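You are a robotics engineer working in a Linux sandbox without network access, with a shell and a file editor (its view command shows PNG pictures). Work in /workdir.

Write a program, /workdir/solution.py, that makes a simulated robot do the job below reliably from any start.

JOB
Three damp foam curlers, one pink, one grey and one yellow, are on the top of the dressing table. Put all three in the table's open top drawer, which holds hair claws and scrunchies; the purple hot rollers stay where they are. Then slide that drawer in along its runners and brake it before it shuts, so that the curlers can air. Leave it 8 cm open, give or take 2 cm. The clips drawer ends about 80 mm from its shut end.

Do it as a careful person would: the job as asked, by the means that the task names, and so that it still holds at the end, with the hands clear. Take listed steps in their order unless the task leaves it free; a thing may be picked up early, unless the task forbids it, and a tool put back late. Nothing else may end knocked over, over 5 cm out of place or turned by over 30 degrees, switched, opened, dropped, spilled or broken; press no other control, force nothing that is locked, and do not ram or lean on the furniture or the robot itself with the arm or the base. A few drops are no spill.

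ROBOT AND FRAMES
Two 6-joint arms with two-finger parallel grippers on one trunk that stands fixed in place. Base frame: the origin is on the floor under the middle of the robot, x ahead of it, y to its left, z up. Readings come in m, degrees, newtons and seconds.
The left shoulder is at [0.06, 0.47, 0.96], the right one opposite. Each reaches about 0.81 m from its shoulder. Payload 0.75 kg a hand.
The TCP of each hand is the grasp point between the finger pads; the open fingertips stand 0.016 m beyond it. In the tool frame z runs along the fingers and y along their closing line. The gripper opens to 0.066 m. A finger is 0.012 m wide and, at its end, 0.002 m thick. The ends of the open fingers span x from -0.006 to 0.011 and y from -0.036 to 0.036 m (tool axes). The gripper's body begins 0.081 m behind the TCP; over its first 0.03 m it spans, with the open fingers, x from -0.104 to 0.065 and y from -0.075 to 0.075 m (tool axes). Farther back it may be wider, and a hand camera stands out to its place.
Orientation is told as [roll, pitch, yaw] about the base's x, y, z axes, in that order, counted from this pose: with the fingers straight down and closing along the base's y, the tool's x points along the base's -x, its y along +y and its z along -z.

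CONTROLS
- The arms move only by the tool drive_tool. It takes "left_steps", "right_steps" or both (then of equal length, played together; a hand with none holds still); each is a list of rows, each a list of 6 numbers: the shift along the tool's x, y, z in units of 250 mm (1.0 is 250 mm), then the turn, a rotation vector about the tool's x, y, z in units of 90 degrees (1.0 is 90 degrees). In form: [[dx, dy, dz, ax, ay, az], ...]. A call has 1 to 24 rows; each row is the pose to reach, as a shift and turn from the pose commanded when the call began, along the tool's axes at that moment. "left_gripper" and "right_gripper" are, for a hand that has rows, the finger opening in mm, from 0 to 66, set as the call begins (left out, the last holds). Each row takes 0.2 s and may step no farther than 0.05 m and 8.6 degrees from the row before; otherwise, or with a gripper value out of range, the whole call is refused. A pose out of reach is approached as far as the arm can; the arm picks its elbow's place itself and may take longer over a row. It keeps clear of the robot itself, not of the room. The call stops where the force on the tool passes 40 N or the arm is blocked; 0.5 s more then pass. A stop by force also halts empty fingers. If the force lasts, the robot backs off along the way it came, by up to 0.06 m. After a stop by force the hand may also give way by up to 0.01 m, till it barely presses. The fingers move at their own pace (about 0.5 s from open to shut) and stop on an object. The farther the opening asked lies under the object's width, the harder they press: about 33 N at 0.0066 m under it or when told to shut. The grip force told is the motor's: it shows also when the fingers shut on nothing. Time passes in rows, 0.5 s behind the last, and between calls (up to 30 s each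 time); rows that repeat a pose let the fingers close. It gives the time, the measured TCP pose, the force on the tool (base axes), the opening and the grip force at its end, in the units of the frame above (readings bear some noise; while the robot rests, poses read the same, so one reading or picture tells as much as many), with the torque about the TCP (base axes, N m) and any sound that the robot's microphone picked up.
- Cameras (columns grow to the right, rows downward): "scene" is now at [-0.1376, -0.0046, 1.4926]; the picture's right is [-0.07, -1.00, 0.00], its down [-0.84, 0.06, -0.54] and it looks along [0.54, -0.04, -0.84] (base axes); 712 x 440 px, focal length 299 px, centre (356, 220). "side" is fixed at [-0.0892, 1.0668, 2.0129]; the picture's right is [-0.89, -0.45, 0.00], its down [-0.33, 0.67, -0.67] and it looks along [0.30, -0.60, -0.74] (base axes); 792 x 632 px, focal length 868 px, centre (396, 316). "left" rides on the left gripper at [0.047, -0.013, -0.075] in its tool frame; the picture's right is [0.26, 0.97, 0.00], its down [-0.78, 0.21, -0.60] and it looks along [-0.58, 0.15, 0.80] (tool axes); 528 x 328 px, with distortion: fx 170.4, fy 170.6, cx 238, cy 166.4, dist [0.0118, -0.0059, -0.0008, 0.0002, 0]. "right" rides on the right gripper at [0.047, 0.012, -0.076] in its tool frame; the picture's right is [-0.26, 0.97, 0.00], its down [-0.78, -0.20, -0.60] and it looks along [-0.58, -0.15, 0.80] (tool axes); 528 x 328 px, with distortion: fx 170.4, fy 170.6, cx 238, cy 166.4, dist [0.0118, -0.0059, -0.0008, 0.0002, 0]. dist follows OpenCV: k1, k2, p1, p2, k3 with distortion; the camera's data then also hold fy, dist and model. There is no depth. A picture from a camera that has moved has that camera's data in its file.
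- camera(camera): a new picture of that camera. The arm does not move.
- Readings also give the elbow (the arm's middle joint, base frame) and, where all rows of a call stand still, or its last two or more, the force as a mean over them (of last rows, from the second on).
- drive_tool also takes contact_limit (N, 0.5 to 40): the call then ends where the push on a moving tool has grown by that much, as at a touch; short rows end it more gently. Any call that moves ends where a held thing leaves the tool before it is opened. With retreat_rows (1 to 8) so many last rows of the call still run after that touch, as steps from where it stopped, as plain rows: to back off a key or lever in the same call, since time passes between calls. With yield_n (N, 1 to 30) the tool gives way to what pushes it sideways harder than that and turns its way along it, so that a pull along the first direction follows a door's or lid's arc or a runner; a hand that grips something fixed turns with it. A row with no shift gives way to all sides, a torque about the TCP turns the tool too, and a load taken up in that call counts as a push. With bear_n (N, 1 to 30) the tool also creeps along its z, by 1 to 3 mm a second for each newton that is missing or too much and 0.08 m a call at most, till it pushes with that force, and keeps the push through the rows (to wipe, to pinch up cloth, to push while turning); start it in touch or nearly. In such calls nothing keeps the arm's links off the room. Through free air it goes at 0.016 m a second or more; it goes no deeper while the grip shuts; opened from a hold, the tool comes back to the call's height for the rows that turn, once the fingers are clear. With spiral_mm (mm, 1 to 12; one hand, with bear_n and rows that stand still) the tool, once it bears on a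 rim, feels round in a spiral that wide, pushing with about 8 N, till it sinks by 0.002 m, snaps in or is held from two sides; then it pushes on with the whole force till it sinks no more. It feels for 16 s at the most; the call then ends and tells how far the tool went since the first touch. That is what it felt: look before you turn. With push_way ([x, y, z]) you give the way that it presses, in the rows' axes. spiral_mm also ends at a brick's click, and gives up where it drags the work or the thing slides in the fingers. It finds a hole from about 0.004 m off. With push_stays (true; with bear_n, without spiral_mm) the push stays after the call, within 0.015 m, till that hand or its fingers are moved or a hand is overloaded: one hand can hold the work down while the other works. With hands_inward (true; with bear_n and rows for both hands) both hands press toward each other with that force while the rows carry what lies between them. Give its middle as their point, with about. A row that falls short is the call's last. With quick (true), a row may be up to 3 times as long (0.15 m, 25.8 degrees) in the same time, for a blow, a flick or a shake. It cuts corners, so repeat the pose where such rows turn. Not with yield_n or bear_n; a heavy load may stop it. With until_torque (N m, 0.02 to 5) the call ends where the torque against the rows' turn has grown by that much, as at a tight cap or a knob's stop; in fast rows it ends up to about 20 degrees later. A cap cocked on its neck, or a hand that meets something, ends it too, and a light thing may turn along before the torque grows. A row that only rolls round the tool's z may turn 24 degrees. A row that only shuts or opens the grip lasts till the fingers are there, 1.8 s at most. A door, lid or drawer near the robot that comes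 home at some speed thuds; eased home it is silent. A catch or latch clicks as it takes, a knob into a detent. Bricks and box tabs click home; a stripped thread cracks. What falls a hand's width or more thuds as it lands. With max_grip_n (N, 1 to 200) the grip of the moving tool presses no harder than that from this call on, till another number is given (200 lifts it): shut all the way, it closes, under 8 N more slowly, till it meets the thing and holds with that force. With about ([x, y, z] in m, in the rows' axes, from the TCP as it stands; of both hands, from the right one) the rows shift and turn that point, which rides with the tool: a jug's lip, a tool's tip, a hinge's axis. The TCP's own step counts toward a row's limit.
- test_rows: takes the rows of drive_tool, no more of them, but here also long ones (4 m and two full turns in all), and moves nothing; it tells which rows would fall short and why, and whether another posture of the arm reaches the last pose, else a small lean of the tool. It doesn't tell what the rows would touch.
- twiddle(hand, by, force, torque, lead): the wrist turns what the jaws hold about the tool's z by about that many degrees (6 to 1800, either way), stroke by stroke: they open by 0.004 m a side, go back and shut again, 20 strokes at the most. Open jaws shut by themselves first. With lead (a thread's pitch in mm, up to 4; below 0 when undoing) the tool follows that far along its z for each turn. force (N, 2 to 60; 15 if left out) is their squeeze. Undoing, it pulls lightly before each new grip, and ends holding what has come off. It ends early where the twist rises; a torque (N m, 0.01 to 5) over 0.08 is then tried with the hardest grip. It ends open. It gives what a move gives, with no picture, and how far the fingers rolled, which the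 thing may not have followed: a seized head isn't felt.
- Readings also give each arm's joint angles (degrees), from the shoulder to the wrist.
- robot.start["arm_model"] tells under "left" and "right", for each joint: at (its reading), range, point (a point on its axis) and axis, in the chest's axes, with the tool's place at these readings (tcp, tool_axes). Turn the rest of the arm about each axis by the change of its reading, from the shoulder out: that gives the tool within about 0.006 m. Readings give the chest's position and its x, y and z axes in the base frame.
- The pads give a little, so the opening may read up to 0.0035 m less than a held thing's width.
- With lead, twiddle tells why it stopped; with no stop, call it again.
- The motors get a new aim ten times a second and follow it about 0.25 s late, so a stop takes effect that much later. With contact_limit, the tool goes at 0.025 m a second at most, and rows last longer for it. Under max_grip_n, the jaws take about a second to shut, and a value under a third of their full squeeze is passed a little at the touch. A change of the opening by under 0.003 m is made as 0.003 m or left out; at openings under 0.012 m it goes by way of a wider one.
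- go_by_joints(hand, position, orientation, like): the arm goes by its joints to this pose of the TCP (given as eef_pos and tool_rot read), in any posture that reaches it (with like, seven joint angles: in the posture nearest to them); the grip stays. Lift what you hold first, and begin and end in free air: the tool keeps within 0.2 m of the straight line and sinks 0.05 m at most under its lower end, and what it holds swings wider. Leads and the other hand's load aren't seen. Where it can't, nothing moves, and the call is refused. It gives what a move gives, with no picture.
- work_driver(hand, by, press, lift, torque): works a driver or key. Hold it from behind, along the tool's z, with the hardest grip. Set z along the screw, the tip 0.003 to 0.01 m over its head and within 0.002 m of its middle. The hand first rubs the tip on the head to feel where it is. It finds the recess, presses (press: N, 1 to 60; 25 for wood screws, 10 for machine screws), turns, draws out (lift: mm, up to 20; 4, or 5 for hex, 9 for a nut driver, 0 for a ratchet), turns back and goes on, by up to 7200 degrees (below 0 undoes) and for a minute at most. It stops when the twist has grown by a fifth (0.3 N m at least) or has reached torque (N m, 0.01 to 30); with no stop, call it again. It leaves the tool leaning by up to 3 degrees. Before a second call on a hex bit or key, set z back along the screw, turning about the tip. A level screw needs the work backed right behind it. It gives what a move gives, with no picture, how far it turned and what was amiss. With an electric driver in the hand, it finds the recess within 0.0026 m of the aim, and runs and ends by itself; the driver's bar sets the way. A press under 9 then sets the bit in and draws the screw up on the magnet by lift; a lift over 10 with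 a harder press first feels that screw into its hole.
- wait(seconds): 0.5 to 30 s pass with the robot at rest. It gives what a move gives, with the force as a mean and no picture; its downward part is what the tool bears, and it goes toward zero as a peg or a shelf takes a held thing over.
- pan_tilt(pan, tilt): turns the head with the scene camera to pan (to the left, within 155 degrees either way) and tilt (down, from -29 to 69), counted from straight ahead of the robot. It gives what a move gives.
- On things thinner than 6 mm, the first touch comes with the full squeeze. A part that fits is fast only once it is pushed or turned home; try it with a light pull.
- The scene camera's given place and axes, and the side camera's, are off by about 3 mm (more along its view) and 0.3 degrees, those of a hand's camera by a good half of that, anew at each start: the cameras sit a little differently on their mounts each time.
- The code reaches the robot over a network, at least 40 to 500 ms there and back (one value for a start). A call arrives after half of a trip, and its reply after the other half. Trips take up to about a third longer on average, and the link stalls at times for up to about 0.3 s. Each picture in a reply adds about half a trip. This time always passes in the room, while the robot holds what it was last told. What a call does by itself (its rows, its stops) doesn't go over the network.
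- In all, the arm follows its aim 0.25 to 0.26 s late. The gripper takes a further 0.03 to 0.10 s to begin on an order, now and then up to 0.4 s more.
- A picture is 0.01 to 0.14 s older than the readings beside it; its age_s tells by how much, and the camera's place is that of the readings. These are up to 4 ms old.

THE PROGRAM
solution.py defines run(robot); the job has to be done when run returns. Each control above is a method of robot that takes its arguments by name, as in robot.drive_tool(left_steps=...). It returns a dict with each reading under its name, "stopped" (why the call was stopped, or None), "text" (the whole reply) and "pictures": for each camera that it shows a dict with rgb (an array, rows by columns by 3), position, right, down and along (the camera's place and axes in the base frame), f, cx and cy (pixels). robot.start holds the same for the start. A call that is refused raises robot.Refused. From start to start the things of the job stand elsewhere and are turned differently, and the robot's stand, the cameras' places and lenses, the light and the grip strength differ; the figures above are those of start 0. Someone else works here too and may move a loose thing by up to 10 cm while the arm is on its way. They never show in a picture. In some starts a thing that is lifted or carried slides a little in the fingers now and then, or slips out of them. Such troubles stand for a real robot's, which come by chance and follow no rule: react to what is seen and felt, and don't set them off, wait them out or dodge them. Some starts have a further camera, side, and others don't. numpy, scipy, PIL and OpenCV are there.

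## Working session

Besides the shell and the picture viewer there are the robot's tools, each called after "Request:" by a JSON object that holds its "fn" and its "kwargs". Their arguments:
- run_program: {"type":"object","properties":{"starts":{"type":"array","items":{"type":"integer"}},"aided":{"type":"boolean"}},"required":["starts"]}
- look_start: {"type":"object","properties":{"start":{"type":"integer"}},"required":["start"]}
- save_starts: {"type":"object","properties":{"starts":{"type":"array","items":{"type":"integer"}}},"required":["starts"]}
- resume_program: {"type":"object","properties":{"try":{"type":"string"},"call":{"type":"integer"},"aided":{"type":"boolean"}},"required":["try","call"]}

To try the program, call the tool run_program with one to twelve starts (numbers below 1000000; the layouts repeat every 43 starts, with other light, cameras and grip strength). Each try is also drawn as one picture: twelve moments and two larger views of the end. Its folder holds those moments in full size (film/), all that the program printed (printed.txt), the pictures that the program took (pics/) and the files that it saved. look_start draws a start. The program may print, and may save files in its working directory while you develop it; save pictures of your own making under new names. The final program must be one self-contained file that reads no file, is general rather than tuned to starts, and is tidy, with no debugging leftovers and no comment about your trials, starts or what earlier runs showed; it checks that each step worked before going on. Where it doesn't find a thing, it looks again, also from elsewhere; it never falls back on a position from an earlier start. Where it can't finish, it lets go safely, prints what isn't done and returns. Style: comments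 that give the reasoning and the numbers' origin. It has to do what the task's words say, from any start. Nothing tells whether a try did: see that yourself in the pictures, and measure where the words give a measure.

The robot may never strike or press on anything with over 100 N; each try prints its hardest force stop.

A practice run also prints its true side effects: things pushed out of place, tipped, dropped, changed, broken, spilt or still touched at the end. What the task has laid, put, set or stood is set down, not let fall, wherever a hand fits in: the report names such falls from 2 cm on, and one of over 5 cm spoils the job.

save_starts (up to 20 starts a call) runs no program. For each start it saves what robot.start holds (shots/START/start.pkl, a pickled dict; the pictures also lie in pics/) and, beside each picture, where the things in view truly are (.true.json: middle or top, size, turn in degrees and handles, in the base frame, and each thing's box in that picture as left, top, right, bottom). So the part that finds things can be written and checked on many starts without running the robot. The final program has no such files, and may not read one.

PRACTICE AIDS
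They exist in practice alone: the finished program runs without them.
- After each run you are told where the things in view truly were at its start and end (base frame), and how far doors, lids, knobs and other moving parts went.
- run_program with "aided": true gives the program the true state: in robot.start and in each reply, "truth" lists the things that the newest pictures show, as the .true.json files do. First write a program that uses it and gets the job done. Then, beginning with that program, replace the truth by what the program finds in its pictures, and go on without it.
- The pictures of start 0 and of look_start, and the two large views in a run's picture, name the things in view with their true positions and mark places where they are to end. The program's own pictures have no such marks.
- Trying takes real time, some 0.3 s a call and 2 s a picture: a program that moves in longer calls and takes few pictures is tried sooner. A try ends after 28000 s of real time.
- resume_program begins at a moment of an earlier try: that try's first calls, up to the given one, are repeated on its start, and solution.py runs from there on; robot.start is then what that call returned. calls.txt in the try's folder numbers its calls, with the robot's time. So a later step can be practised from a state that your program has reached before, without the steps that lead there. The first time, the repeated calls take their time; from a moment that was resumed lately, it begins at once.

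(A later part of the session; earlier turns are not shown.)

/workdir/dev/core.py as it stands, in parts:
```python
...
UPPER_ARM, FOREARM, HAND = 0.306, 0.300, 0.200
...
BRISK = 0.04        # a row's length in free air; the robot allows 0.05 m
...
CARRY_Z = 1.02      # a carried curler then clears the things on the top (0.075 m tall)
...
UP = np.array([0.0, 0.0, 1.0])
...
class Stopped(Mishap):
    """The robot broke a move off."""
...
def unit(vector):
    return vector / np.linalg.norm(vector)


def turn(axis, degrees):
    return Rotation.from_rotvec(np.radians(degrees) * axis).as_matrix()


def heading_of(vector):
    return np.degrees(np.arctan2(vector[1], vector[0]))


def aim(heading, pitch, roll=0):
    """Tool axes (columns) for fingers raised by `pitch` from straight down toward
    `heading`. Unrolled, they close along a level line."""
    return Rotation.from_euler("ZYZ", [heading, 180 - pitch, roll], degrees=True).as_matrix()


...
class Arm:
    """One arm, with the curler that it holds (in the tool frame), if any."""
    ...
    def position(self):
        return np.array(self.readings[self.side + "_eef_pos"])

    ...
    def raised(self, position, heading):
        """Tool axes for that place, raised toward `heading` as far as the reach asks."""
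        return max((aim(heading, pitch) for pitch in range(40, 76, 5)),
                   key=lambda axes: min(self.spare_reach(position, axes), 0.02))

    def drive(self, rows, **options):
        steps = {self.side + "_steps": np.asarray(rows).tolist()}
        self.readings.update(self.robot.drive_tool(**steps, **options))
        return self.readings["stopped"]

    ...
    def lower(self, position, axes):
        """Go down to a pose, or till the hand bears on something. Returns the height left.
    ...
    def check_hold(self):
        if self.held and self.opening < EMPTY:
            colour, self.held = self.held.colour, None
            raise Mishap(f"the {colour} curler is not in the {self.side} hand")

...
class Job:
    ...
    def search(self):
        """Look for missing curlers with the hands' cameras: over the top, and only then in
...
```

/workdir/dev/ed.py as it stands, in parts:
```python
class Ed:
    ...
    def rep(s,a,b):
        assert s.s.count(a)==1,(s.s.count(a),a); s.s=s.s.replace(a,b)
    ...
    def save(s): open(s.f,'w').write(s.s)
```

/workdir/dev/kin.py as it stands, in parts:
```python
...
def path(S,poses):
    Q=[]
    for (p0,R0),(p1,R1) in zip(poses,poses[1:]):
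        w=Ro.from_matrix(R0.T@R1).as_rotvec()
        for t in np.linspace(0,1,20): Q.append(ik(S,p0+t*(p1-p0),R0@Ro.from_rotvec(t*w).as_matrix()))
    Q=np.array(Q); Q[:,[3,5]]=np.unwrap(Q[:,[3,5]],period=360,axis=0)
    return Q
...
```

```bash
cd /workdir/dev && sed -n 850,1300p core.py
```

```text
        # A curler counts as stowed while its colour shows within 0.04 m (12 pixels) of its berth.
        self.stowed = {colour: curler for colour, curler in self.stowed.items() if 20 < np.sum(
            view.foam(colour) & binary_dilation(curler.silhouette(view), iterations=12))}
        self.waiting = {}
        for colour in self.missing():
            if curler := find_resting(view, colour, TOP_Z, self.on_top, HEAD_SIGHT):
                self.waiting[colour] = curler
        self.top = top_clutter(view, self.table, self.waiting.values())
        self.floor = drawer_clutter(view, self.table)
        if not self.waiting and self.missing():
            self.search()

    def search(self):
        """Look for missing curlers with the hands' cameras: over the top, and only then in
        the drawer, where a scrunchie might pass for one."""
        for u, v in ((0.1, 0.25), (0.1, 0.45), (0.05, 0.65), (0.05, 0.0), (-0.08, 0.0)):
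            place = self.table.to_base([u, v, CARRY_Z])
            arm = min(self.arms, key=lambda arm: np.linalg.norm(place - arm.shoulder))
            axes = aim(heading_of(place - arm.shoulder), 25)
            place = hover_point(arm, place, axes)
            if arm.spare_reach(place, axes) < 0:
                continue
            self.other(arm).park()
            arm.move(place, axes)
            view = self.look(arm.side)
            for colour in self.missing():
                if curler := find_resting(view, colour, TOP_Z, self.on_top, HAND_SIGHT):
                    self.waiting[colour] = curler
                elif u < 0 and (curler := find_resting(view, colour, FLOOR_Z, self.in_drawer,
                                                       HAND_SIGHT)):
                    self.stowed[colour] = curler
            if self.waiting:
                return
        for arm in self.arms:
            arm.park()

    # ---- taking a curler from the top

    def choose_grasp(self):
        """The clearest grasp; among equals the nearest, which frees the way to the others."""
        grasps = []
        for arm, curler in product(self.arms, self.waiting.values()):
            others = [other for other in self.waiting.values() if other is not curler]
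            if grasp := plan_grasp(arm, curler, others, self.top):
                grasps.append(grasp)
        if not grasps:
            raise Mishap("no curler on the top is within reach")
        return max(grasps, key=lambda grasp: grasp.score
                   - 0.02 * np.linalg.norm(grasp.curler.centre - grasp.arm.shoulder))

    def look_again(self, arm, wanted):
        """Take the wanted curler's place from the hand's camera. Tells whether that curler
        or a neighbour in full view was moved."""
        view, changed = self.look(arm.side), False
        for colour, known in list(self.waiting.items()):
            seen = find_resting(view, colour, TOP_Z, self.on_top, HAND_SIGHT)
            # The two cameras disagree by up to 0.025 m on a curler that has stayed.
            moved = seen and np.linalg.norm(seen.centre - known.centre) > 0.025
            if known is wanted:
                if seen is None:
                    raise Mishap(f"the {colour} curler is no longer where it was seen")
                self.waiting[colour] = seen
                changed |= moved or abs(seen.axis @ known.axis) < 0.95
            elif moved and view.shows(seen.rims()):
                self.waiting[colour], changed = seen, True
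        return changed

    def approach(self):
        """Hover before a curler. Plan anew if the hand's camera shows that any was moved."""
        for _ in range(4):
            grasp = self.choose_grasp()
            arm = grasp.arm
            self.other(arm).park()
            point = pick_point(grasp.curler, grasp.axes)
            hover = hover_point(arm, point, grasp.axes)
            arm.move(hover, grasp.axes)
            arm.move(point - STAND_OFF * grasp.axes[:, 2], grasp.axes)
            changed = self.look_again(arm, grasp.curler)
            curler = self.waiting[grasp.curler.colour]
            if not changed and arm.spare_reach(pick_point(curler, grasp.axes), grasp.axes) >= 0:
                return grasp._replace(curler=curler)
            arm.move(hover, grasp.axes)
        raise Mishap("the curlers do not stay put")

    def close_in(self, arm, curler, axes, point_on, doubt):
        """Bring the open fingers round a curler by the hand's own camera, and shut them.
        The arm's errors cancel as the curler comes between the pads."""
        # Across the curler, the pads are 0.012 m wide. Along the closing line the fingers
        # have 0.008 m or more to spare. Along the curler, a grip 0.005 m off still holds.
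        tolerance = np.array([0.0035, 0.005, 0.005])
        # A joint that reverses sticks for up to 0.03 m, so a miss that one nudge does
        # not nearly cure gets a new run-up.
        for back, leeway in 2 * [(0.055, 0), (0.02, 0), (0, 1), (0, 1.7)]:
            arm.move(point_on(curler, axes) - back * axes[:, 2], axes, step=0.02)
            seen = find_near(self.look(arm.side), curler, doubt)
            if seen is None or np.linalg.norm(seen.centre - curler.centre) > 0.025:
                raise Mishap(f"the {curler.colour} curler is not before the {arm.side} hand")
            curler = seen
            miss = (point_on(curler, axes) - arm.position) @ frame_about(curler.axis, axes[:, 1])
            if np.all(abs(miss) < leeway * tolerance):
                arm.grip(pointing_from(curler, axes))
                return
        raise Mishap(f"the {arm.side} hand does not get round the {curler.colour} curler")

    def pick(self):
        """Take a curler and lift it. Returns the arm."""
        arm, curler, axes, opening, _ = self.approach()
        hover = hover_point(arm, pick_point(curler, axes), axes)
        if abs(arm.opening - opening) > 0.003:
            arm.release(opening)
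        doubt = (0.015, 0.015, 0.007, 4, 4) if curler.upright else (0.015, 0.007, 0.015, 4, 15)
        try:
            self.close_in(arm, curler, axes, pick_point, doubt)
            del self.waiting[curler.colour]
            # Straight up at first; the joints' friction swallows 0.03 m of this.
            arm.move(arm.position + 0.06 * UP - 0.015 * axes[:, 2], axes, step=0.02)
            arm.move(hover, axes)
        except Mishap:
            if not arm.held:
                arm.release(opening)
                arm.move(hover, axes)
            raise
        return arm

    # ---- passing it to the other hand

    def other(self, arm):
        return self.arms[arm is self.arms[0]]

    def berth(self, arm, holds=None):
        holds = holds or [(tilt, arm.held) for tilt in range(-35, 41, 5)]
        return plan_berth(arm, holds, self.table, self.floor, self.stowed.values())

    def bring_over_drawer(self, arm, position, axes):
        """Carry along the top as far as the drawer, not across the open floor."""
        u, v, _ = self.table.from_base(arm.position)
        if abs(v) > WALL_HALF:
            corner = self.table.to_base([min(u, 0.03), np.sign(v) * (WALL_HALF - 0.03), CARRY_Z])
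            arm.move(corner, arm.raised(corner, heading_of(corner - arm.shoulder)))
        arm.move(position, axes)

    def hand_over(self, giver, tilt):
        """Pass the curler on above the drawer. The giver rolls over so that the free end
        points at the taker, whose fingers close crosswise to the giver's and so cannot
        meet them. The taker grips askew by the tilt that it will need in the drawer."""
        taker, side = self.other(giver), giver.outward
        # Midway between the shoulders, as far as that is well over the drawer.
        line = self.table.to_base(grid([-self.table.gap / 2], np.linspace(-0.1, 0.1, 11), [1.0]))
        place = min(line.reshape(-1, 3), key=lambda point: abs(point[1]))
        # The hands share the slant so that neither wrist comes near to straight. A curler
        # that was taken lying points up from the fingers already and needs no roll.
        pitch = 90 - 0.4 * abs(giver.slant)
        rolls = (90, 180) if giver.slant > 0 else (0,)
        turns = [giver.raised(place, -90 * side)]
        turns += [aim(-90 * side, pitch, -roll * side) for roll in rolls]
        self.bring_over_drawer(giver, place, turns[0])
        done = 1
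        try:
            for axes in turns[1:]:
                giver.move(place, axes)
                done += 1
            self.take_from(giver, taker, tilt)
        finally:
            # Back the way it turned: the wrist's roll ends at 175 degrees.
            for axes in reversed(turns[:min(done, len(turns) - 1)]):
                giver.move(place + [0, 0.17 * side, 0.05], axes)
        return taker

    def take_from(self, giver, taker, tilt):
        doubt = (0.015, 0.015, 0.015, 6, 12)
        for tries_left in (2, 1, 0):
            if taker.opening < WIDE - 0.003:
                taker.release()
            curler = giver.load()
            for back in (STAND_OFF + 0.02, STAND_OFF):
                # The camera's side of the hand faces the robot, clear of the table.
                closing = np.cross(curler.axis, [1.0, 0.0, 0.0])
                axes = frame_about(-curler.axis, closing) @ turn(TOOL_Y, -tilt)
                ready = grip_point(pointing_from(curler, axes), axes) - back * axes[:, 2]
                taker.move(ready, axes)
                giver.check_hold()
                curler = find_near(self.look(taker.side), curler, doubt) or curler
            try:
                self.close_in(taker, pointing_from(curler, axes), axes, grip_point, doubt)
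                self.ease_off(giver, taker)
                break
            except Mishap:
                holds = giver.still_holds()
                taker.release()
                taker.move(ready, axes)
                if not (holds and tries_left):
                    raise
        away = giver.position - 0.07 * giver.load().axis
        giver.release()
        giver.move(away, step=0.02)
        taker.check_hold()

    @staticmethod
    def ease_off(giver, taker):
        """As the giver eases, the foam flattens the other way. The taker's fingers follow
        it by 0.002 m or more if they are on it, and the giver steadies it till they have."""
        before = taker.opening
        for _ in range(3):
            giver.set_fingers(giver.opening + 0.0035, rows=4)
            taker.check_hold()
            if taker.opening > before - 0.001:
                raise Mishap(f"the {taker.side} hand is not on the curler")
            if taker.opening < giver.opening - 0.004:
                return

    # ---- setting it down

    def line_up(self, arm):
        """Hover over a berth, and see on the way whether the curler has slid in the fingers."""
        if berth := self.berth(arm):
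            above = np.append(berth.position[:2], CLEAR_Z)
            self.bring_over_drawer(arm, hover_point(arm, above, berth.axes), berth.axes)
            seen = find_near(self.look(arm.side), arm.load(), (0.008, 0.001, 0.012, 2, 10))
            if seen and seen.match > 0.87:
                arm.held = seen.into(arm.position, arm.axes)
            return self.berth(arm) or berth
        raise Mishap(f"the {arm.side} hand does not reach the drawer's floor")

    def stow(self, arm):
        """Set the held curler on the drawer's floor and take the hand out."""
        berth = self.line_up(arm)
        for shift in (0.0, -0.012, 0.012):  # if the hand meets the drawer's mouth, try beside it
            position, axes = berth.position + shift * self.table.inward, berth.axes
            above = np.append(position[:2], CLEAR_Z)
            arm.move(above, axes)
            # This far down only the fingers are in the mouth; from there on, feel the way.
            arm.move(np.append(position[:2], FRONT_Z + 0.02), axes, step=0.02)
            # Aim 0.005 m deep, as the arm may read that much low; a scrunchie is 0.02 m thick.
            if arm.lower(position - 0.005 * UP, axes) < 0.035:
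                break
            arm.move(above, axes, step=0.02)
        else:
            raise Mishap("the hand does not get down into the drawer")
        self.stowed[arm.held.colour] = arm.load()
        arm.release(AJAR)
        arm.move(position + 0.06 * UP, axes, step=0.012)
        arm.move(above, axes, step=0.025)

    def put_back(self, arm):
        """Set a curler that cannot be stowed on the freest part of the top within reach."""
        pitch = (arm.slant + 15) % 90 - 15  # at which the curler stands, or else lies
        spots = grid(np.arange(0.04, 0.2, 0.02), np.arange(-0.25, 0.55, 0.02), [TOP_Z])
        choices = []
        for spot, lean in product(self.table.to_base(spots.reshape(-1, 3)), (0, LEAN)):
            axes = aim(heading_of(spot - arm.shoulder), pitch + lean)
            position = spot - (arm.held.rims() @ axes[2]).min() * UP
            if min(arm.spare_reach(position + up * UP, axes) for up in (0, 0.06)) > 0.005:
                centres, radii = hand_spheres(position, axes, AJAR)
                room = room_round(np.vstack([centres, spot]), np.append(radii, LENGTH / 2),
                                  self.waiting.values(), self.top)
                from_edge = self.table.from_base(spot)[0] - LENGTH / 2
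                choices.append((min(room, from_edge) - 1e-3 * lean, position, axes))
        if not choices:
            raise Mishap(f"the {arm.side} hand finds no place to set its curler down")
        _, position, axes = max(choices, key=lambda choice: choice[0])
        hover = hover_point(arm, position, axes)
        arm.rise()
        arm.move(hover_point(arm, arm.position, arm.axes))
        arm.move(hover, axes)
        arm.move(position + 0.06 * UP, axes)
        arm.lower(position - 0.005 * UP, axes)
        arm.release(AJAR)
        arm.move(position + 0.06 * UP, axes, step=0.012)
        arm.move(hover, axes)

    def free_hands(self):
        for arm in self.arms:
            if arm.still_holds():
                self.other(arm).release()
                self.other(arm).park()
                self.put_back(arm)

    def deliver(self, arm):
        """Stow the held curler, by the other hand if that one has a clearly better berth."""
        own = self.berth(arm)
        passed = self.berth(self.other(arm), [(t, upright_hold(t)) for t in range(0, 26, 5)])
        if passed and (own is None or passed.score > own.score + 0.016):  # 0.004 m of room
            arm = self.hand_over(arm, passed.tilt)
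        self.stow(arm)

    def stow_curlers(self):
        """Three rounds do it; the others are for curlers that were moved or have slipped."""
        for _ in range(10):
            self.survey()
            if not self.waiting:
                return
            try:
                self.deliver(self.pick())
            except Mishap as mishap:
                print(f"Trying again: {mishap}.")
                self.free_hands()
        self.survey()

    # ---- the drawer

    def measure_opening(self):
        """Bring the drawer's opening up to date; False if its front is hidden."""
        opening = find_opening(self.look("scene"), self.table)
        self.table.opening = opening or self.table.opening
        return opening is not None

    def reach_before_drawer(self, u, z):
        """Put shut fingertips before the drawer's front, as near to its middle as an arm
        reaches all the way in. Returns that arm."""
        table, axes = self.table, aim(self.table.heading, PUSH_PITCH[0])
        last = u + table.opening - WANTED_OPENING
        choices = [(min(0.03, *(arm.spare_reach(table.to_base(place), axes) for place in
                                ([u, v, CLEAR_Z], [u, v, z], [last, v, z]))) - 0.1 * abs(v), arm, v)
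                   for v in np.linspace(-0.15, 0.15, 7) for arm in reversed(self.arms)]
        _, arm, v = max(choices, key=lambda choice: choice[0])
        arm.set_fingers(0)
        arm.move(table.to_base([u, v, CLEAR_Z]), axes)
        arm.move(table.to_base([u, v, FRONT_Z + 0.05]), axes)
        if arm.lower(table.to_base([u, v, z]), axes) > 0.012:
            arm.park()
            raise Mishap("the fingers do not get down before the drawer")
        return arm

    def slide_drawer(self):
        """Slide the drawer in with the fingertips on its front, in ever shorter and slower
        strokes, measuring after each, so that it comes to rest at the wanted opening.

        A stretching arm's friction reads as 20 N and more, which together with the drawer's
        drag would pass the 40 N stop. So the hand pushes by swinging from the wrist."""
        table = self.table
        trail = FRONT_THICKNESS + 0.012  # of the TCP behind the front's inner face, in touch
        first, z = -table.gap - trail - 0.023, FRONT_Z - 0.016
        arm = self.reach_before_drawer(first, z)
        u, v, _ = table.from_base(arm.position)
        hanging = aim(table.heading, PUSH_PITCH[0])
        try:
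            for _ in range(30):
                rest = table.opening - WANTED_OPENING
                if rest < OPENING_TOLERANCE / 6:
                    break
                stroke = np.clip(0.7 * rest, 0.007, 0.025)
                pitch = np.degrees(np.arcsin(arm.axes[:, 2] @ table.inward + stroke / HAND))
                if pitch > PUSH_PITCH[1]:  # off the front, bring the wrist up for a new swing
                    arm.move(table.to_base([u - 0.03, v, z]), hanging)
                    u, v, _ = table.from_base(arm.position)
                    continue
                arm.move(table.to_base([u + stroke, v, z]), aim(table.heading, pitch),
                         step=min(0.006, stroke / 3))
                (u, v, _), before = table.from_base(arm.position), table.opening
                table.opening = min(before, SETBACK - u - trail)  # holds while the front is hidden
                if self.measure_opening() and table.opening < before - 0.003:
                    trail = -table.gap - u
        finally:
            arm.move(table.to_base([max(u - 0.05, first), v, z + 0.01]), hanging, step=0.015)
            arm.park()

    def do(self):
        self.locate_table()
        self.stow_curlers()
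        if self.waiting:
            raise Mishap("not all curlers could be taken from the top")
        for _ in range(4):
            try:
                self.slide_drawer()
            except Mishap as mishap:
                print(f"Starting over at the drawer: {mishap}.")
            if not self.measure_opening():
                self.locate_table()
            if self.table.opening < WANTED_OPENING + OPENING_TOLERANCE / 2:
                break

    def let_go(self):
        """Set down what a hand still holds and draw the hands in, as far as each step goes."""
        for step in [self.free_hands] + [arm.park for arm in self.arms]:
            try:
                step()
            except (Mishap, self.robot.Refused) as mishap:
                print(f"The hands are not clear: {mishap}.")

    def report(self):
        undone = [f"the {colour} curler is not seen in the drawer"
                  for colour in HUES if colour not in self.stowed]
        if self.table is None or abs(self.table.opening - WANTED_OPENING) > OPENING_TOLERANCE:
            undone.append("the drawer does not stand 8 cm open")
        if undone:
            print("Not done: " + "; ".join(undone) + ".")
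        else:
            print(f"Done: the curlers are in the drawer, {1000 * self.table.opening:.0f} mm open.")


def run(robot):
    job = Job(robot)
    try:
        job.do()
    except (Mishap, robot.Refused) as mishap:
        print(f"Giving up: {mishap}.")
        job.let_go()
    job.report()
```

```bash
cd /workdir/dev && cp core.py core_old.py && cat ed.py && cat build.sh && cat dbg.py && cat fake.py && cat x4.py x5.py
```

```text
class Ed:
    def __init__(s,f='core.py'): s.f=f; s.s=open(f).read()
    def rep(s,a,b):
        assert s.s.count(a)==1,(s.s.count(a),a); s.s=s.s.replace(a,b)
    def span(s,a,b,new):
        assert s.s.count(a)==1,(s.s.count(a),a); i=s.s.index(a); j=s.s.index(b,i); s.s=s.s[:i]+new+s.s[j:]
    def save(s): open(s.f,'w').write(s.s)
#!/bin/bash
cd /workdir/dev; if [ "$1" = final ]; then cp core.py ../solution.py; else cat core.py dbg.py $1 > ../solution.py; fi; python3 -m py_compile ../solution.py && echo built


# ======== debug wrapper
import pickle, sys, time as _time
np.set_printoptions(precision=1, suppress=True, linewidth=250)
_run = run; _LOG = []; _TXT = []; _S = {}
def _p(*a): _TXT.append(' '.join(str(x) for x in a))
def _who():
    f = sys._getframe(2); n = []
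    while f and len(n) < 2:
        if f.f_code.co_name not in ('move', '_move', 'w', '_look'): n.append(f.f_code.co_name)
        f = f.f_back
    return '<'.join(n)
class _R:
    def __init__(s, r): s.r = r
    def __getattr__(s, k): return getattr(s.r, k)
    def camera(s, camera):
        d = s.r.camera(camera=camera); j = _S['job']
        _LOG.append({**{k: v for k, v in j.readings.items() if k not in ('arm_model', 'truth')}, **d, 'white': j.whites.get(camera), 'tag': _who()})
        _S['truth'] = d.get('truth'); _p(f'  [pic {len(_LOG)-1} {camera}]', [t['now'] for t in d.get('truth', []) if t['name'] == 'clips drawer' and 'now' in t and t['now'] != .21] or '')
        return d
_i = Job.__init__
def _init(s, r): _i(s, r); _S['job'] = s
Job.__init__ = _init
_m = Arm.move
def _move(s, position, axes=None, step=0.04, **k):
    a = s.axes if axes is None else axes
    try: return _m(s, position, axes, step, **k)
    finally:
        r = s.readings; t = _S['job'].table
        _p(r['t'], s.side[0], _who(), 'at', np.int32((t.from_base(s.position) if t else s.position) * 1000), 'err', (s.position - position) @ a * 1000, '%.0fdeg' % np.degrees(Rotation.from_matrix(s.axes @ a.T).magnitude()), 'F', np.int32(r[s.side + '_ft_force']), 'op', s.opening, 'q', np.int32(r[s.side + '_joint angles'])[[0, 1, 3, 4, 5, 6]], (r["stopped"] or "").replace("the force on the tool changed by as much as was asked", "touch").split(";")[0][11:90])
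Arm.move = _move
_f = Arm.set_fingers
def _sf(s, *a, **k):
    _f(s, *a, **k); r = s.readings; _p(r['t'], s.side[0], 'fingers', a, r['left_opening'], r['right_opening'], r[s.side + '_grip_force'], r['stopped'] or '')
Arm.set_fingers = _sf
_d = Arm.drive
def _drv(s, *a, **k):
    o = _d(s, *a, **k)
    for l in s.readings['text'].split('\n'):
        if 'sound' in l or 'heard' in l or 'thud' in l: _p('   SOUND', l)
    return o
Arm.drive = _drv
def _desc(c):
    if c is None: return None
    j = _S['job']; s = f'{c.colour} {j.table.from_base(c.centre)*1000} tilt {np.degrees(np.arccos(min(1,abs(c.axis[2])))):.0f} m {c.match:.2f}'
    cam = list(_LOG[-1]['pictures'])[0]
    for a in j.arms:
        if a.side == cam:
            h = pointing_from(c, a.axes).into(a.position, a.axes); s += f' tool {h.centre*1000} {np.degrees(np.arctan2(h.axis[:2], h.axis[2]))}'
    T = [t for t in _S.get('truth') or [] if t['name'] == 'foam curler']
    if T:
        t = min(T, key=lambda t: np.linalg.norm(t['centre'] - c.centre)); s += f" vs true {(c.centre-t['centre'])*1000} tilt {t['tilt']}"
    return s
def _wrap(name, show):
    f = globals()[name]
    def w(*a, **k):
        t0 = _time.time(); o = f(*a, **k); _p('    ', name, show(o, a), '(%.1fs)' % (_time.time() - t0) if _time.time() - t0 > 1 else '')
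        if name == 'find_near': _LOG[-1]['guess'] = (a[1].__dict__, a[2])
        return o
    globals()[name] = w
_wrap('find_resting', lambda o, a: _desc(o) or f'{a[1]} {a[2]} None')
_wrap('find_near', lambda o, a: _desc(o))
_wrap('find_table', lambda o, a: o and (o.origin[:2] * 1000, round(float(o.heading), 1), round(float(o.opening), 4)))
_wrap('find_opening', lambda o, a: o and round(o, 4))
_wrap('plan_grasp', lambda o, a: o and f'{o.arm.side} {o.curler.colour} pitch {np.degrees(np.arccos(-o.axes[2,2])):.0f} swing {heading_of(o.axes[:,2])-heading_of(o.curler.centre-o.arm.shoulder):.0f} open {o.opening} score {o.score*1000:.1f}')
_wrap('plan_berth', lambda o, a: o and f'{a[0].side} {a[2].from_base(o.position)*1000} tilt {o.tilt} score {o.score*1000:.1f}')
def run(robot):
    try: _run(_R(robot))
    finally:
        for d in _LOG:
            for p in d['pictures'].values(): p['rgb'] = cv2.imencode('.png', p['rgb'])[1]
        pickle.dump(_LOG, open('log.pkl', 'wb')); open('trace.txt', 'w').write('\n'.join(_TXT) + '\n')
# kinematic dry run of the whole job on all layouts
from common import *
import core,sys,kin
from core import *
np.set_printoptions(precision=0,suppress=True,linewidth=200)
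class Fake:
    class Refused(Exception): pass
    def __init__(s,d): s.start=d; s.r=dict(d); s.Q=[]
    def drive_tool(s,**k):
        side='left' if 'left_steps' in k else 'right'; a=Arm(s,s.r,side); p,R=a.position,a.axes
        f=sys._getframe(1)
        while f.f_code.co_name in('drive','move','rise','lower'): f=f.f_back
        for row in np.array(k[side+'_steps']):
            P=p+R@row[:3]*.25; A=R@Rotation.from_rotvec(row[3:]*90,degrees=True).as_matrix()
            s.Q.append((side,f.f_code.co_name,kin.ik(a.shoulder,P,A)))
        s.r[side+'_eef_pos']=P; s.r[side+'_tool_rot']=Rotation.from_matrix(A@aim(0,0).T).as_euler('xyz',degrees=True)
        if side+'_gripper' in k: s.r[side+'_opening']=max(k[side+'_gripper']/1000,.02)
        s.r['stopped']=None; return s.r
def dry(s,lying=None):
    d,th=load(s); rb=Fake(d); j=Job(rb)
    v=View(d['pictures']['scene']); t=find_table(v)
    if t is None: return None
    w=v.marble_white(t)
    if w is not None: v.balance(w)
    C={c:Curler(c,np.array(x['centre']),np.eye(3)) for c,x in zip(HUES,[x for x in th if x['name']=='foam curler'])}
    if lying is not None:
        for c in C.values(): c.centre[2]=TOP_Z+RADIUS; c.frame=frame_about(turn(UP,lying.uniform(0,180))[:,0],UP)
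    j.table=t; j.top=Clutter(v,np.zeros(v.hue.shape,bool),TOP_Z); j.floor=drawer_clutter(v,t)
    def survey():
        for a in j.arms: a.park()
        j.waiting={c:k for c,k in C.items() if c not in j.stowed}
    j.survey=survey; j.look=lambda c:None
    core.find_resting=lambda v,c,*a:C[c]; core.find_near=lambda v,g,d:g
    j.measure_opening=lambda:True; j.ease_off=lambda *a:None
    if os.environ.get('PB'):
        st=j.stow; n=[0]
        def stow(a):
            n[0]+=1
            if n[0] in(1,3): j.line_up(a); j.put_back(a)
            else: st(a)
        j.stow=stow
    try: j.stow_curlers(); j.slide_drawer()
    except Mishap as m: print(s,m,[(round(np.linalg.norm(c.centre[:2]-[.06,.47]),2),round((heading_of(c.axis)-heading_of(c.centre-SHOULDER['left']))%180)) for c in j.waiting.values()])
    bad={}
    for side,w,q in rb.Q:
        for n,x,lim in (('span',q[6],593),('flex',-abs(q[4]),-10),('q4',abs(q[3]),150),('q6',abs(q[5]),160),('q2',q[1],68),('q5',q[4],123)):
            if x>lim: bad[side[0],w,n]=max(bad.get((side[0],w,n),-99),int(x))
    return bad
if __name__=='__main__':
    rng=np.random.default_rng(int(sys.argv[1])) if sys.argv[1:] else None
    for s in starts():
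        b=dry(s,rng)
        if b or b is None: print(s,b and {':'.join(k):v for k,v in b.items()})

# experiment: tip the first curler of each colour over at low height, so that it lies; head camera blind to the last one
_pick = Job.pick; _N = [0]
def _pk(s):
    arm = _pick(s); _N[0] += 1
    if _N[0] in (1, 3):
        p, ax = _S['grip']
        rng = np.random.default_rng(int(abs(p[0]) * 1e4))
        ax2 = turn(UP, rng.uniform(-40, 40)) @ ax @ turn(TOOL_Y, -35)
        arm.move(p + .05 * UP, ax2); arm.move(p + .006 * UP, ax2, step=.01)
        arm.release(); _p('=== DROPPED'); arm.move(p + .12 * UP, ax2)
        raise Mishap('experiment')
    return arm
Job.pick = _pk
_g = Arm.grip
def _grip(s, c): _S['grip'] = s.position, s.axes; _g(s, c)
Arm.grip = _grip
_fr = find_resting
def find_resting(view, colour, level, region, sight):
    if sight is HEAD_SIGHT and len(_S['job'].stowed) == 2: return None
    return _fr(view, colour, level, region, sight)

# experiment: true place of the held curler just before it is let go, and after
_rel = Arm.release
def _release(s, opening=WIDE):
    j = _S['job']
    if s.held and s.position[2] < .75:
        c = s.load(); o = []
        for k in range(2):
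            T = [t for t in s.robot.r.camera(camera=s.side)['truth'] if t['name'] == 'foam curler']
            if T:
                t = min(T, key=lambda t: np.linalg.norm(t['centre'] - c.centre)); o += [(t['centre'] - c.centre) @ j.table.axes.T * 1000, t['tilt']]
            if k == 0: _rel(s, opening)
        _p('TRUE', s.side, j.table.from_base(c.centre) * 1000, *o)
    else: _rel(s, opening)
Arm.release = _release
```

```bash
cd /workdir && sed -n 1,60p runs/017_start23/trace.txt | cut -c1-220; sed -n 1,45p runs/017_start4/calls.txt | cut -c1-160
```

```text
3.5 l park<locate_table at [ 256  599 1125] err [ 3.2 -0.9  4.3] 1deg F [ -7  -5 -11] op 0.066 q [-33 -21  99   0 103 -33] 
7.8 r park<locate_table at [ 257 -600 1125] err [ 2.4 -0.3  5. ] 1deg F [ -9   7 -11] op 0.066 q [-34 -21  99   0 102 -33] 
  [pic 0 scene] 
     find_table (array([ 512.5, -100.7]), -6.6, 0.2102) 
  [pic 1 scene] 
     find_table (array([ 512.5, -102.6]), -6.6, 0.2104) 
     find_resting pink [ 33.7 287.7 890.9] tilt 0 m 0.93 vs true [ 8.9  0.3 -0.1] tilt 0 
     find_resting grey [171.8 493.8 890.9] tilt 0 m 0.90 vs true [10.6  3.3 -0.1] tilt 0 
     find_resting yellow [132.  429.3 891. ] tilt 0 m 0.93 vs true [ 8.7  2.8 -0. ] tilt 0 
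     plan_grasp left pink pitch 30 swing 0 open 0.066 score 30.0 
     plan_grasp left grey pitch 45 swing 30 open 0.066 score 6.5 
     plan_grasp left yellow pitch 30 swing 0 open 0.066 score 29.8 
     plan_grasp None 
     plan_grasp None 
     plan_grasp None 
18.1 l approach<pick at [  -7  308 1017] err [4.  3.  0.8] 1deg F [-16   9  -4] op 0.066 q [29 18 77  0 54  0] 
19.3 l approach<pick at [ -2 302 991] err [-7.2  0.2 -4.1] 1deg F [2 0 6] op 0.066 q [29 20 81  0 47  0] 
  [pic 2 left] 
     find_resting pink [ 21.5 289.7 887.1] tilt 3 m 0.97 tool [ 30.1  -3.5 103. ] [31.6 -3.7] vs true [-3.   3.7 -3.9] tilt 0 
     find_resting grey [153.  501.2 868.7] tilt 0 m 0.96 tool [  7.5 242.4 139.8] [31.  -0.4] vs true [ -7.2  12.7 -22.3] tilt 0 
     find_resting yellow [109.5 430.2 879.9] tilt 1 m 0.96 tool [ 12.  160.1 123.4] [31.7 -1.8] vs true [-13.5   6.2 -11.1] tilt 0 
21.5 l approach<pick at [ -7 304 999] err [11.  -0.  17.2] 2deg F [-8  4 -7] op 0.066 q [29 20 78  0 52  0] 
     plan_grasp left pink pitch 30 swing 0 open 0.066 score 30.0 
     plan_grasp left grey pitch 40 swing 30 open 0.066 score 7.2 
     plan_grasp left yellow pitch 30 swing 0 open 0.066 score 30.0 
     plan_grasp None 
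     plan_grasp None 
     plan_grasp None 
22.6 l approach<pick at [ -14  306 1016] err [-1.8  0.5  4.6] 1deg F [ 20 -10   4] op 0.066 q [29 17 79  0 53  0] 
23.9 l approach<pick at [-18 306 986] err [-3.3 -0.9 -5.4] 0deg F [14 -7  2] op 0.066 q [29 17 85  0 46  0] 
  [pic 3 left] 
     find_resting pink [ 22.8 290.3 884.9] tilt 4 m 0.97 tool [ 13.3   1.5 109.8] [32.9 -4. ] vs true [-1.6  4.2 -6.1] tilt 0 
     find_resting grey [155.8 504.5 866.2] tilt 0 m 0.96 tool [-10.6 250.7 144.9] [30.4  0.3] vs true [ -4.   15.7 -24.8] tilt 0 
     find_resting yellow [107.7 430.9 879.3] tilt 0 m 0.97 tool [ -3.9 164.2 125.9] [30.4 -0.4] vs true [-15.2   7.2 -11.7] tilt 0 
26.4 l close_in<pick at [ -4 300 959] err [ -2.   -2.2 -12.3] 1deg F [-11   6   1] op 0.066 q [29 21 86  0 41  0] 
  [pic 4 left] 
     find_near pink [ 25.  291.2 884.7] tilt 4 m 0.98 tool [12.   3.4 79.7] [34.1 -3.9] vs true [ 0.6  4.8 -6.3] tilt 0 
28.5 l close_in<pick at [ 18 295 915] err [0.7 0.3 1. ] 0deg F [-17   8   0] op 0.066 q [29 28 81  0 39  0] 
  [pic 5 left] 
     find_near pink [ 27.5 292.4 886. ] tilt 5 m 0.97 tool [ 6.6  1.  30.6] [33.5 -4. ] vs true [ 3.3  5.7 -5. ] tilt 0 
30.3 l close_in<pick at [ 30 292 900] err [-0.2  0.2  0.9] 0deg F [-17   8   0] op 0.066 q [28 32 78  0 39  0] 
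  [pic 6 left] 
     find_near pink [ 28.8 292.4 886.4] tilt 6 m 0.98 tool [ 8.6 -0.5 11. ] [34.6 -4.1] vs true [ 4.6  5.6 -4.6] tilt 0 
35.8 l fingers (0,) 0.0201 0.066 8.2 
37.6 l pick<_pk at [ 24 296 948] err [14.3  0.7 21.9] 2deg F [ 0  0 -9] op 0.0186 q [28 29 74  0 49  0] 
39.0 l pick<_pk at [ -12  307 1028] err [-7.3  1.8 -5.1] 1deg F [ 18 -10   2] op 0.0186 q [29 16 79  0 53  0] 
41.3 l _pk<stow_curlers at [ 28 289 974] err [-21.4  -3.2 -11.2] 2deg F [ 1 -2  4] op 0.0186 q [  23   20  102  117   18 -127] 
44.1 l _pk<stow_curlers at [ 32 290 916] err [-10.9  -0.5  -2. ] 2deg F [-1  3 10] op 0.0189 q [  23   28  103  133   24 -143] 
45.3 l fingers (0.066,) 0.066 0.066 0.1 
=== DROPPED
47.1 l _pk<stow_curlers at [ 29 292 989] err [28.4 -0.7 11.6] 3deg F [ 1  0 -7] op 0.066 q [ 23  19  98  83  17 -92] 
51.5 l park<survey at [-338  667 1134] err [ 7.4 -1.3 -4.1] 3deg F [ -7  -7 -11] op 0.066 q [-36 -23  99   3 102 -35] 
  [pic 7 scene] 
     find_table (array([ 512.5, -102.6]), -6.5, 0.2104) 
     find_resting pink [  5.9 315.3 876.5] tilt 90 m 0.96 vs true [ 6.4 -0.   1.5] tilt 90 
     find_resting grey [172.  493.7 890.9] tilt 0 m 0.90 vs true [10.7  3.3 -0.1] tilt 0 
     find_resting yellow [132.  429.4 891. ] tilt 0 m 0.93 vs true [ 8.7  2.9 -0. ] tilt 0 
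     plan_grasp left pink pitch 32 swing -30 open 0.066 score 30.0 
     plan_grasp left grey pitch 45 swing 30 open 0.066 score 6.3 
     plan_grasp left yellow pitch 30 swing -0 open 0.066 score 29.8 
1 1.6 s drive_tool
2 4.8 s drive_tool
3 6.2 s pan_tilt
4 6.4 s camera
5 8.2 s pan_tilt
6 8.3 s camera
7 14.6 s drive_tool
8 15.6 s drive_tool
9 15.7 s camera
10 17.7 s drive_tool
11 17.8 s camera
12 18.7 s drive_tool
13 19.9 s drive_tool
14 24.1 s drive_tool
15 24.2 s camera
16 29.8 s drive_tool
17 30.8 s drive_tool
18 30.9 s camera
19 32.6 s drive_tool
20 32.8 s camera
21 34.1 s drive_tool
22 34.2 s camera
23 35.3 s drive_tool
24 35.4 s camera
25 40.1 s drive_tool
26 41.7 s drive_tool
27 43.0 s drive_tool
28 44.8 s drive_tool
29 47.2 s drive_tool
30 48.4 s drive_tool
31 49.8 s drive_tool
32 53.9 s drive_tool
33 54.0 s camera
34 59.0 s drive_tool
35 60.2 s drive_tool
36 60.2 s camera
37 62.1 s drive_tool
38 62.2 s camera
39 63.8 s drive_tool
40 63.9 s camera
41 65.4 s drive_tool
42 65.4 s camera
43 66.8 s drive_tool
44 66.9 s camera
45 68.0 s drive_tool
```

```bash
cd /workdir/dev && cat > /tmp/e1.py <<'EOF'
import sys; sys.path.insert(0,'/workdir/dev')
from ed import Ed
e=Ed()
e.rep("return -0.015 < u < 0.45 and -0.3 < v < 0.9","return -0.04 < u < 0.45 and -0.3 < v < 0.9  # with a margin for the cameras' errors")
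e.rep('''        it by 0.002 m or more if they are on it, and the giver steadies it till they have."""''',
'''        it by 0.002 m or more, down to 0.02 m, and the giver steadies it till they have."""''')
e.rep("if taker.opening > before - 0.001:","if taker.opening > max(before - 0.001, 0.022):")
e.span('''    def spare_reach(self, position, axes):''','''    def raised(self, position, heading):''','''    def posture(self, position, axes):
        """The upper arm's rise above level and the wrist's flex (degrees) for a pose.

        Only flex downward and sideways counts. The hand gets straight above the forearm's
        line only through a straight wrist, where the forearm would have to spin at once."""
        wrist = self.wrist(position, axes)
        span = np.linalg.norm(wrist)
        rise = np.arcsin(wrist[2] / span)
        bend = np.arccos(min(span / (UPPER_ARM + FOREARM), 1))  # the two links are nearly alike
        down, aside, along = axes[:, 2] @ aim(heading_of(wrist), 90 + np.degrees(rise - bend))
        return np.degrees([rise + bend, np.arctan2(np.hypot(max(down, 0), aside), along)])

    def spare_reach(self, position, axes):
        """How much farther out the wrist could be; negative if the pose is not to be had."""
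        wrist = self.wrist(position, axes)
        # A wholly straight arm could not correct itself.
        spare = UPPER_ARM + FOREARM - 0.01 - np.linalg.norm(wrist)
        # The joints' ranges end with the upper arm 9 degrees above level and the flex at 126.
        rise, flex = self.posture(position, axes)
        if spare < 0 or np.hypot(*wrist[:2]) < 0.06 or rise < 12 or flex > 120:
            return -1.0
        return min(spare, 0.001 * (flex - LEAST_FLEX))  # a degree counts as 0.001 m

''')
e.span('''    def rows_toward(self, position, axes, step):''','''    def lower(self, position, axes):''','''    def twist_to(self, axes):
        return Rotation.from_matrix(self.axes.T @ axes).as_rotvec(degrees=True)

    def part_way(self, position, axes, share):
        """The pose at that share of the straight way to another."""
        twist = Rotation.from_rotvec(share * self.twist_to(axes), degrees=True).as_matrix()
        return self.position + share * (position - self.position), self.axes @ twist

    def detour(self, position, axes):
        """A pose with the fingers dipped, to go by where the straight way would straighten
        the wrist; else None."""
        way = [self.part_way(position, axes, share) for share in np.linspace(0, 1, 21)]
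        flexes = [self.posture(*pose)[1] for pose in way]
        if min(flexes) > min(1.5 * LEAST_FLEX, 0.75 * flexes[0], 0.75 * flexes[-1]):
            return None
        place, turned = way[np.argmin(flexes)]
        for dip in range(10, 61, 10):
            # The wrist rises instead of moving outward, which keeps it within reach.
            dipped = turn(unit(np.cross(UP, turned[:, 2])), dip) @ turned
            pose = place + HAND * (dipped - turned)[:, 2] * [1, 1, 0], dipped
            if self.posture(*pose)[1] > 2.5 * LEAST_FLEX:
                break
        return pose

    def rows_toward(self, position, axes, step):
        """One call's rows for a straight move, and whether they go all the way.

        They are reckoned from the measured pose but added to the commanded one, so the
        command keeps the lead that the soft joints need."""
        twist = self.twist_to(axes)
        # Easing in and out makes the middle rows 1.3 times as long as the mean. A row may
        # turn 8.6 degrees, and a call takes 24 of them.
        needed = 1.3 * max(np.linalg.norm(position - self.position) / step,
                           np.linalg.norm(twist) / 8.3)
        calls = int(needed / 24) + 1
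        time = np.linspace(0, 1, int(needed / calls) + 2)[1:]
        # A turning hand swings the wrist outward: keep the elbow from straightening on the way.
        longest = np.clip(max(self.span, np.linalg.norm(self.wrist(position, axes))), 0.58, 0.6)
        rows = []
        for share in (time - 0.3 * np.sin(2 * np.pi * time) / (2 * np.pi)) / calls:
            place, turned = self.part_way(position, axes, share)
            wrist = self.wrist(place, turned)
            way = place - self.position - unit(wrist) * max(np.linalg.norm(wrist) - longest, 0)
            rows.append([*way @ self.axes / 0.25, *share * twist / 90])
        return rows, calls == 1

    def move(self, position, axes=None, step=BRISK, insist=True):
        """Go to a pose, straight if the wrist allows it, by `step` a row at most."""
        axes = self.axes if axes is None else axes
        if pose := self.detour(position, axes):
            self.move_straight(*pose, step, insist)
        self.move_straight(position, axes, step, insist)

    def move_straight(self, position, axes, step, insist):
        last_span = np.linalg.norm(self.wrist(position, axes))
        for _ in range(5):
            rows, all_the_way = self.rows_toward(position, axes, step)
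            stopped = self.drive(rows)
            self.check_hold()
            # Friction leaves the hand up to 0.04 m and 5 degrees short.
            arrived = (np.linalg.norm(position - self.position) < 0.07
                       and np.linalg.norm(self.twist_to(axes)) < 15)
            if stopped:
                # As a nearly straight arm draws in, its friction alone can read as 40 N. It
                # is past that once the wrist is within 0.57 m, and sooner at a brisk pace.
                if not (insist and "force" in stopped and self.span > max(0.57, last_span - 0.005)):
                    raise Stopped(f"the {self.side} arm was {stopped}")
                step = BRISK
            elif all_the_way and arrived:
                return
        raise Stopped(f"the {self.side} arm does not get where it is sent")

''')
e.rep('''WIDE = 0.066        # the gripper's full opening
''','''LEAST_FLEX = 12     # degrees; with a straighter wrist, small moves make the forearm spin
WIDE = 0.066        # the gripper's full opening
''')
e.rep('''            self.rise()
            self.move(place, aim(0, 0))
''','''            self.rise()
            if self.readings[self.side + "_joint angles"][5] < 0:
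                # The wrist has folded over backward, and straight moves would keep it so.
                self.move(np.append(self.position[:2], max(self.position[2], CARRY_Z + 0.05)))
                self.readings.update(self.robot.go_by_joints(
                    hand=self.side, position=place.tolist(), orientation=[0, 0, 0],
                    like=[0, 0, 0, 90, 0, 90, 0]))
            self.move(place, aim(0, 0))
''')
e.rep('''            # The two cameras disagree by up to 0.025 m on a curler that has stayed.
            moved = seen and np.linalg.norm(seen.centre - known.centre) > 0.025
''','''            # The head camera places a curler within 0.01 m, the hand's within 5 degrees.
            leeway = 0.01 + np.radians(5) * np.linalg.norm(known.centre - view.origin)
            moved = seen and np.linalg.norm(seen.centre - known.centre) > leeway
''')
e.save()
EOF
python3 /tmp/e1.py && sed -i "s/in('drive','move','rise','lower')/in('drive','move','move_straight','rise','lower')/" fake.py && cat >> fake.py <<'EOF'
EOF
python3 - <<'EOF'
import re
s=open('/workdir/dev/fake.py').read()
s=s.replace("def dry(s,lying=None):","""_det=Arm.detour
def det(s,*a):
    o=_det(s,*a)
    if o: print('   detour',s.side,sys._getframe(2).f_code.co_name,o[0]*1000,s.posture(*o))
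    return o
Arm.detour=det
def dry(s,lying=None):""")
open('/workdir/dev/fake.py','w').write(s)
EOF
(time python3 fake.py) 2>&1 | tail -30
```

```text
Traceback (most recent call last):
  File "/workdir/dev/fake.py", line 58, in <module>
    b=dry(s,rng)
  File "/workdir/dev/fake.py", line 48, in dry
    try: j.stow_curlers(); j.slide_drawer()
         ~~~~~~~~~~~~~~^^
  File "/workdir/dev/core.py", line 1188, in stow_curlers
    self.deliver(self.pick())
                 ~~~~~~~~~^^
  File "/workdir/dev/core.py", line 1002, in pick
    arm, curler, axes, opening, _ = self.approach()
                                    ~~~~~~~~~~~~~^^
  File "/workdir/dev/core.py", line 973, in approach
    changed = self.look_again(arm, grasp.curler)
  File "/workdir/dev/core.py", line 952, in look_again
    leeway = 0.01 + np.radians(5) * np.linalg.norm(known.centre - view.origin)
                                                                  ^^^^^^^^^^^
AttributeError: 'NoneType' object has no attribute 'origin'

real	0m1.529s
user	0m1.134s
sys	0m0.161s
```

```bash
cd /workdir && python3 - <<'EOF'
# how far do ordinary moves fall short, over all logged runs?
import glob,re,numpy as np
R=[]
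for f in sorted(glob.glob('runs/01[3-7]*/trace.txt')):
    for l in open(f):
        m=re.search(r'^([\d.]+) (\w) (\S+) at .*? err \[(.*?)\] (\d+)deg',l)
        if m: R.append((np.linalg.norm([float(x) for x in m[4].split()]),int(m[5]),m[3],f.split('/')[1],m[1],l.strip()[-40:]))
print(len(R))
R=[r for r in R if r[3] not in('017_start4','017_start23')]
for r in sorted(R,reverse=True)[:15]: print(r)
print()
for r in sorted(R,key=lambda r:-r[1])[:8]: print(r)
EOF
```

```text
4004
(np.float64(265.3129095992127), 60, 'park<survey', '017_start33', '108.9', ' 0.066 q [ -21   -4  131  143    4 -145]')
(np.float64(184.71112581542022), 16, 'hand_over<deliver', '014_start4', '352.9', 'l passed its limit at 40 N (the readings')
(np.float64(80.18141929399854), 4, 'go<_do', '013_start14', '41.2', 'l passed its limit at 40 N (the readings')
(np.float64(74.37365124827475), 2, 'go<_do', '013_start14', '15.5', 'l passed its limit at 40 N (the readings')
(np.float64(74.11207728838804), 2, 'go<_do', '013_start14', '39.7', 'l passed its limit at 40 N (the readings')
(np.float64(69.73306245963961), 0, 'go<_do', '013_start14', '38.5', 'l passed its limit at 40 N (the readings')
(np.float64(67.84224347705491), 0, 'go<_do', '013_start11', '43.9', 'l passed its limit at 40 N (the readings')
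(np.float64(66.46705951070801), 2, 'go<_do', '013_start11', '45.6', 'l passed its limit at 40 N (the readings')
(np.float64(65.85142367481511), 0, 'go<_do', '013_start14', '32.5', 'l passed its limit at 40 N (the readings')
(np.float64(64.8624698882181), 1, 'go<_do', '013_start14', '28.5', 'l passed its limit at 40 N (the readings')
(np.float64(62.63832692529391), 4, '_pk<stow_curlers', '017_start33', '107.8', ' 0.066 q [ -20    0  131  175   13 -175]')
(np.float64(62.13903764945189), 0, 'go<_do', '013_start11', '37.1', 'l passed its limit at 40 N (the readings')
(np.float64(59.959986657770365), 0, 'go<_do', '013_start14', '23.5', 'l passed its limit at 40 N (the readings')
(np.float64(59.10685239462511), 5, 'stow<deliver', '017_start77', '334.9', '2] op 0.0199 q [ 47  51  49   9  57 -50]')
(np.float64(58.84063221958105), 1, 'go<_do', '013_start11', '27.3', 'l passed its limit at 40 N (the readings')

(np.float64(265.3129095992127), 60, 'park<survey', '017_start33', '108.9', ' 0.066 q [ -21   -4  131  143    4 -145]')
(np.float64(184.71112581542022), 16, 'hand_over<deliver', '014_start4', '352.9', 'l passed its limit at 40 N (the readings')
(np.float64(56.91511222865154), 15, 'bring_over_drawer<hand_over', '014_start4', '234.9', '3] op 0.0203 q [ 51  57  17  17  63 -25]')
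(np.float64(55.42752024040043), 14, 'bring_over_drawer<hand_over', '014_start4', '350.1', '2] op 0.0203 q [ 52  59  13  17  65 -25]')
(np.float64(43.19236043561407), 12, 'bring_over_drawer<hand_over', '014_start4', '92.0', '0] op 0.0217 q [ 52  58  13  18  65 -26]')
(np.float64(36.565831044842945), 10, '_pk<stow_curlers', '017_start33', '103.2', '0.0169 q [ -23   -3  128  107    6 -114]')
(np.float64(11.84694053331914), 6, 'hand_over<deliver', '014_start4', '352.1', 'l passed its limit at 40 N (the readings')
(np.float64(51.86222131764123), 6, 'stow<deliver', '016_start45', '155.3', '2] op 0.0207 q [ 44  43  59  -8  71 -51]')
```

```bash
cd /workdir && grep -n -B8 -A8 "^334.9" runs/017_start77/trace.txt | cut -c1-170; cd dev; sed -i "s/j.look=lambda c:None/j.look=lambda c:v/" fake.py; (python3 fake.py > /tmp/f0.txt 2>&1 & python3 fake.py 1 > /tmp/f1.txt 2>&1 & PB=1 python3 fake.py 2 > /tmp/f2.txt 2>&1 & wait); tail -n 30 /tmp/f0.txt /tmp/f1.txt /tmp/f2.txt
```

```text
288-     find_near grey [ -94.    78.4 1006.5] tilt 12 m 0.97 tool [13.5  2.4  9.8] [27.5  0.8] vs true [-2.6 10.6 -0.5] tilt 173 
289-     plan_berth right [-75.3 129.4 713.6] tilt 25 score 46.0 
290-325.4 r stow<deliver at [-76 129 920] err [-0.1  0.9 -0.9] 1deg F [-17 -21   0] op 0.0199 q [ 47  46  47   9  59 -49] 
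291-327.3 r stow<deliver at [-72 132 848] err [-5.1 -3.9 -2.4] 1deg F [2 2 6] op 0.0199 q [ 47  50  55  10  46 -51] 
292-328.7 r lower<stow at [-74 129 825] err [-0.1 -0.2  0.5] 0deg F [3 3 6] op 0.0199 q [ 47  51  57  11  44 -51] 
293-330.0 r lower<stow at [-75 129 802] err [0.1 0.4 0.7] 0deg F [2 3 5] op 0.0199 q [ 47  53  57  11  42 -52] 
294-331.4 r lower<stow at [-73 132 791] err [-6.8 -4.1 -8.2] 1deg F [ 3  6 14] op 0.0199 q [ 47  54  58  12  39 -52] 
295-332.5 r lower<stow at [-73 131 791] err [ -7.5  -4.2 -10. ] 1deg F [-14 -12  21] op 0.0199 q [ 47  54  58  12  39 -53] 
296:334.9 r stow<deliver at [-80 124 861] err [27.9 18.  48.9] 5deg F [ 0  0 -2] op 0.0199 q [ 47  51  49   9  57 -50] 
297-335.8 r stow<deliver at [-84 129 926] err [-2.4 -3.7 -5.2] 0deg F [18 19  0] op 0.0199 q [ 48  44  52   8  57 -47] 
298-337.6 r stow<deliver at [-81 132 873] err [-14.5 -12.2 -24.3] 3deg F [3 2 6] op 0.0199 q [ 48  45  59  10  45 -50] 
299-338.9 r lower<stow at [-88 128 847] err [1.7 2.2 2.2] 0deg F [ -9 -10   2] op 0.0199 q [ 48  47  61  11  44 -51] 
300-340.3 r lower<stow at [-89 128 824] err [1.8 2.6 0.6] 1deg F [-11 -13   3] op 0.0199 q [ 48  49  61  11  43 -51] 
301-341.6 r lower<stow at [-87 129 802] err [-0.7 -0.1 -0.1] 0deg F [-12 -13   5] op 0.0199 q [ 48  52  61  11  40 -51] 
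302-343.0 r lower<stow at [-85 132 784] err [-4.5 -3.  -1.7] 1deg F [3 4 4] op 0.0199 q [ 48  54  61  11  37 -52] 
303-344.4 r lower<stow at [-88 129 765] err [0.6 1.2 1. ] 1deg F [-5 -5  4] op 0.0199 q [ 48  55  62  13  35 -54] 
304-345.7 r lower<stow at [-89 126 742] err [3.9 2.6 0.6] 1deg F [-13 -15   6] op 0.0199 q [ 48  58  61  13  34 -53] 
==> /tmp/f0.txt <==

==> /tmp/f1.txt <==
4 {'l:close_in:span': 595, 'l:set_fingers:span': 595, 'l:pick:span': 594}

==> /tmp/f2.txt <==
Trying again: no curler on the top is within reach.
Trying again: no curler on the top is within reach.
Trying again: no curler on the top is within reach.
Trying again: no curler on the top is within reach.
Trying again: no curler on the top is within reach.
Trying again: no curler on the top is within reach.
Trying again: no curler on the top is within reach.
Trying again: no curler on the top is within reach.
Trying again: no curler on the top is within reach.
Trying again: no curler on the top is within reach.
Trying again: no curler on the top is within reach.
Trying again: no curler on the top is within reach.
13 {'l:close_in:span': 593, 'l:set_fingers:span': 593}
```

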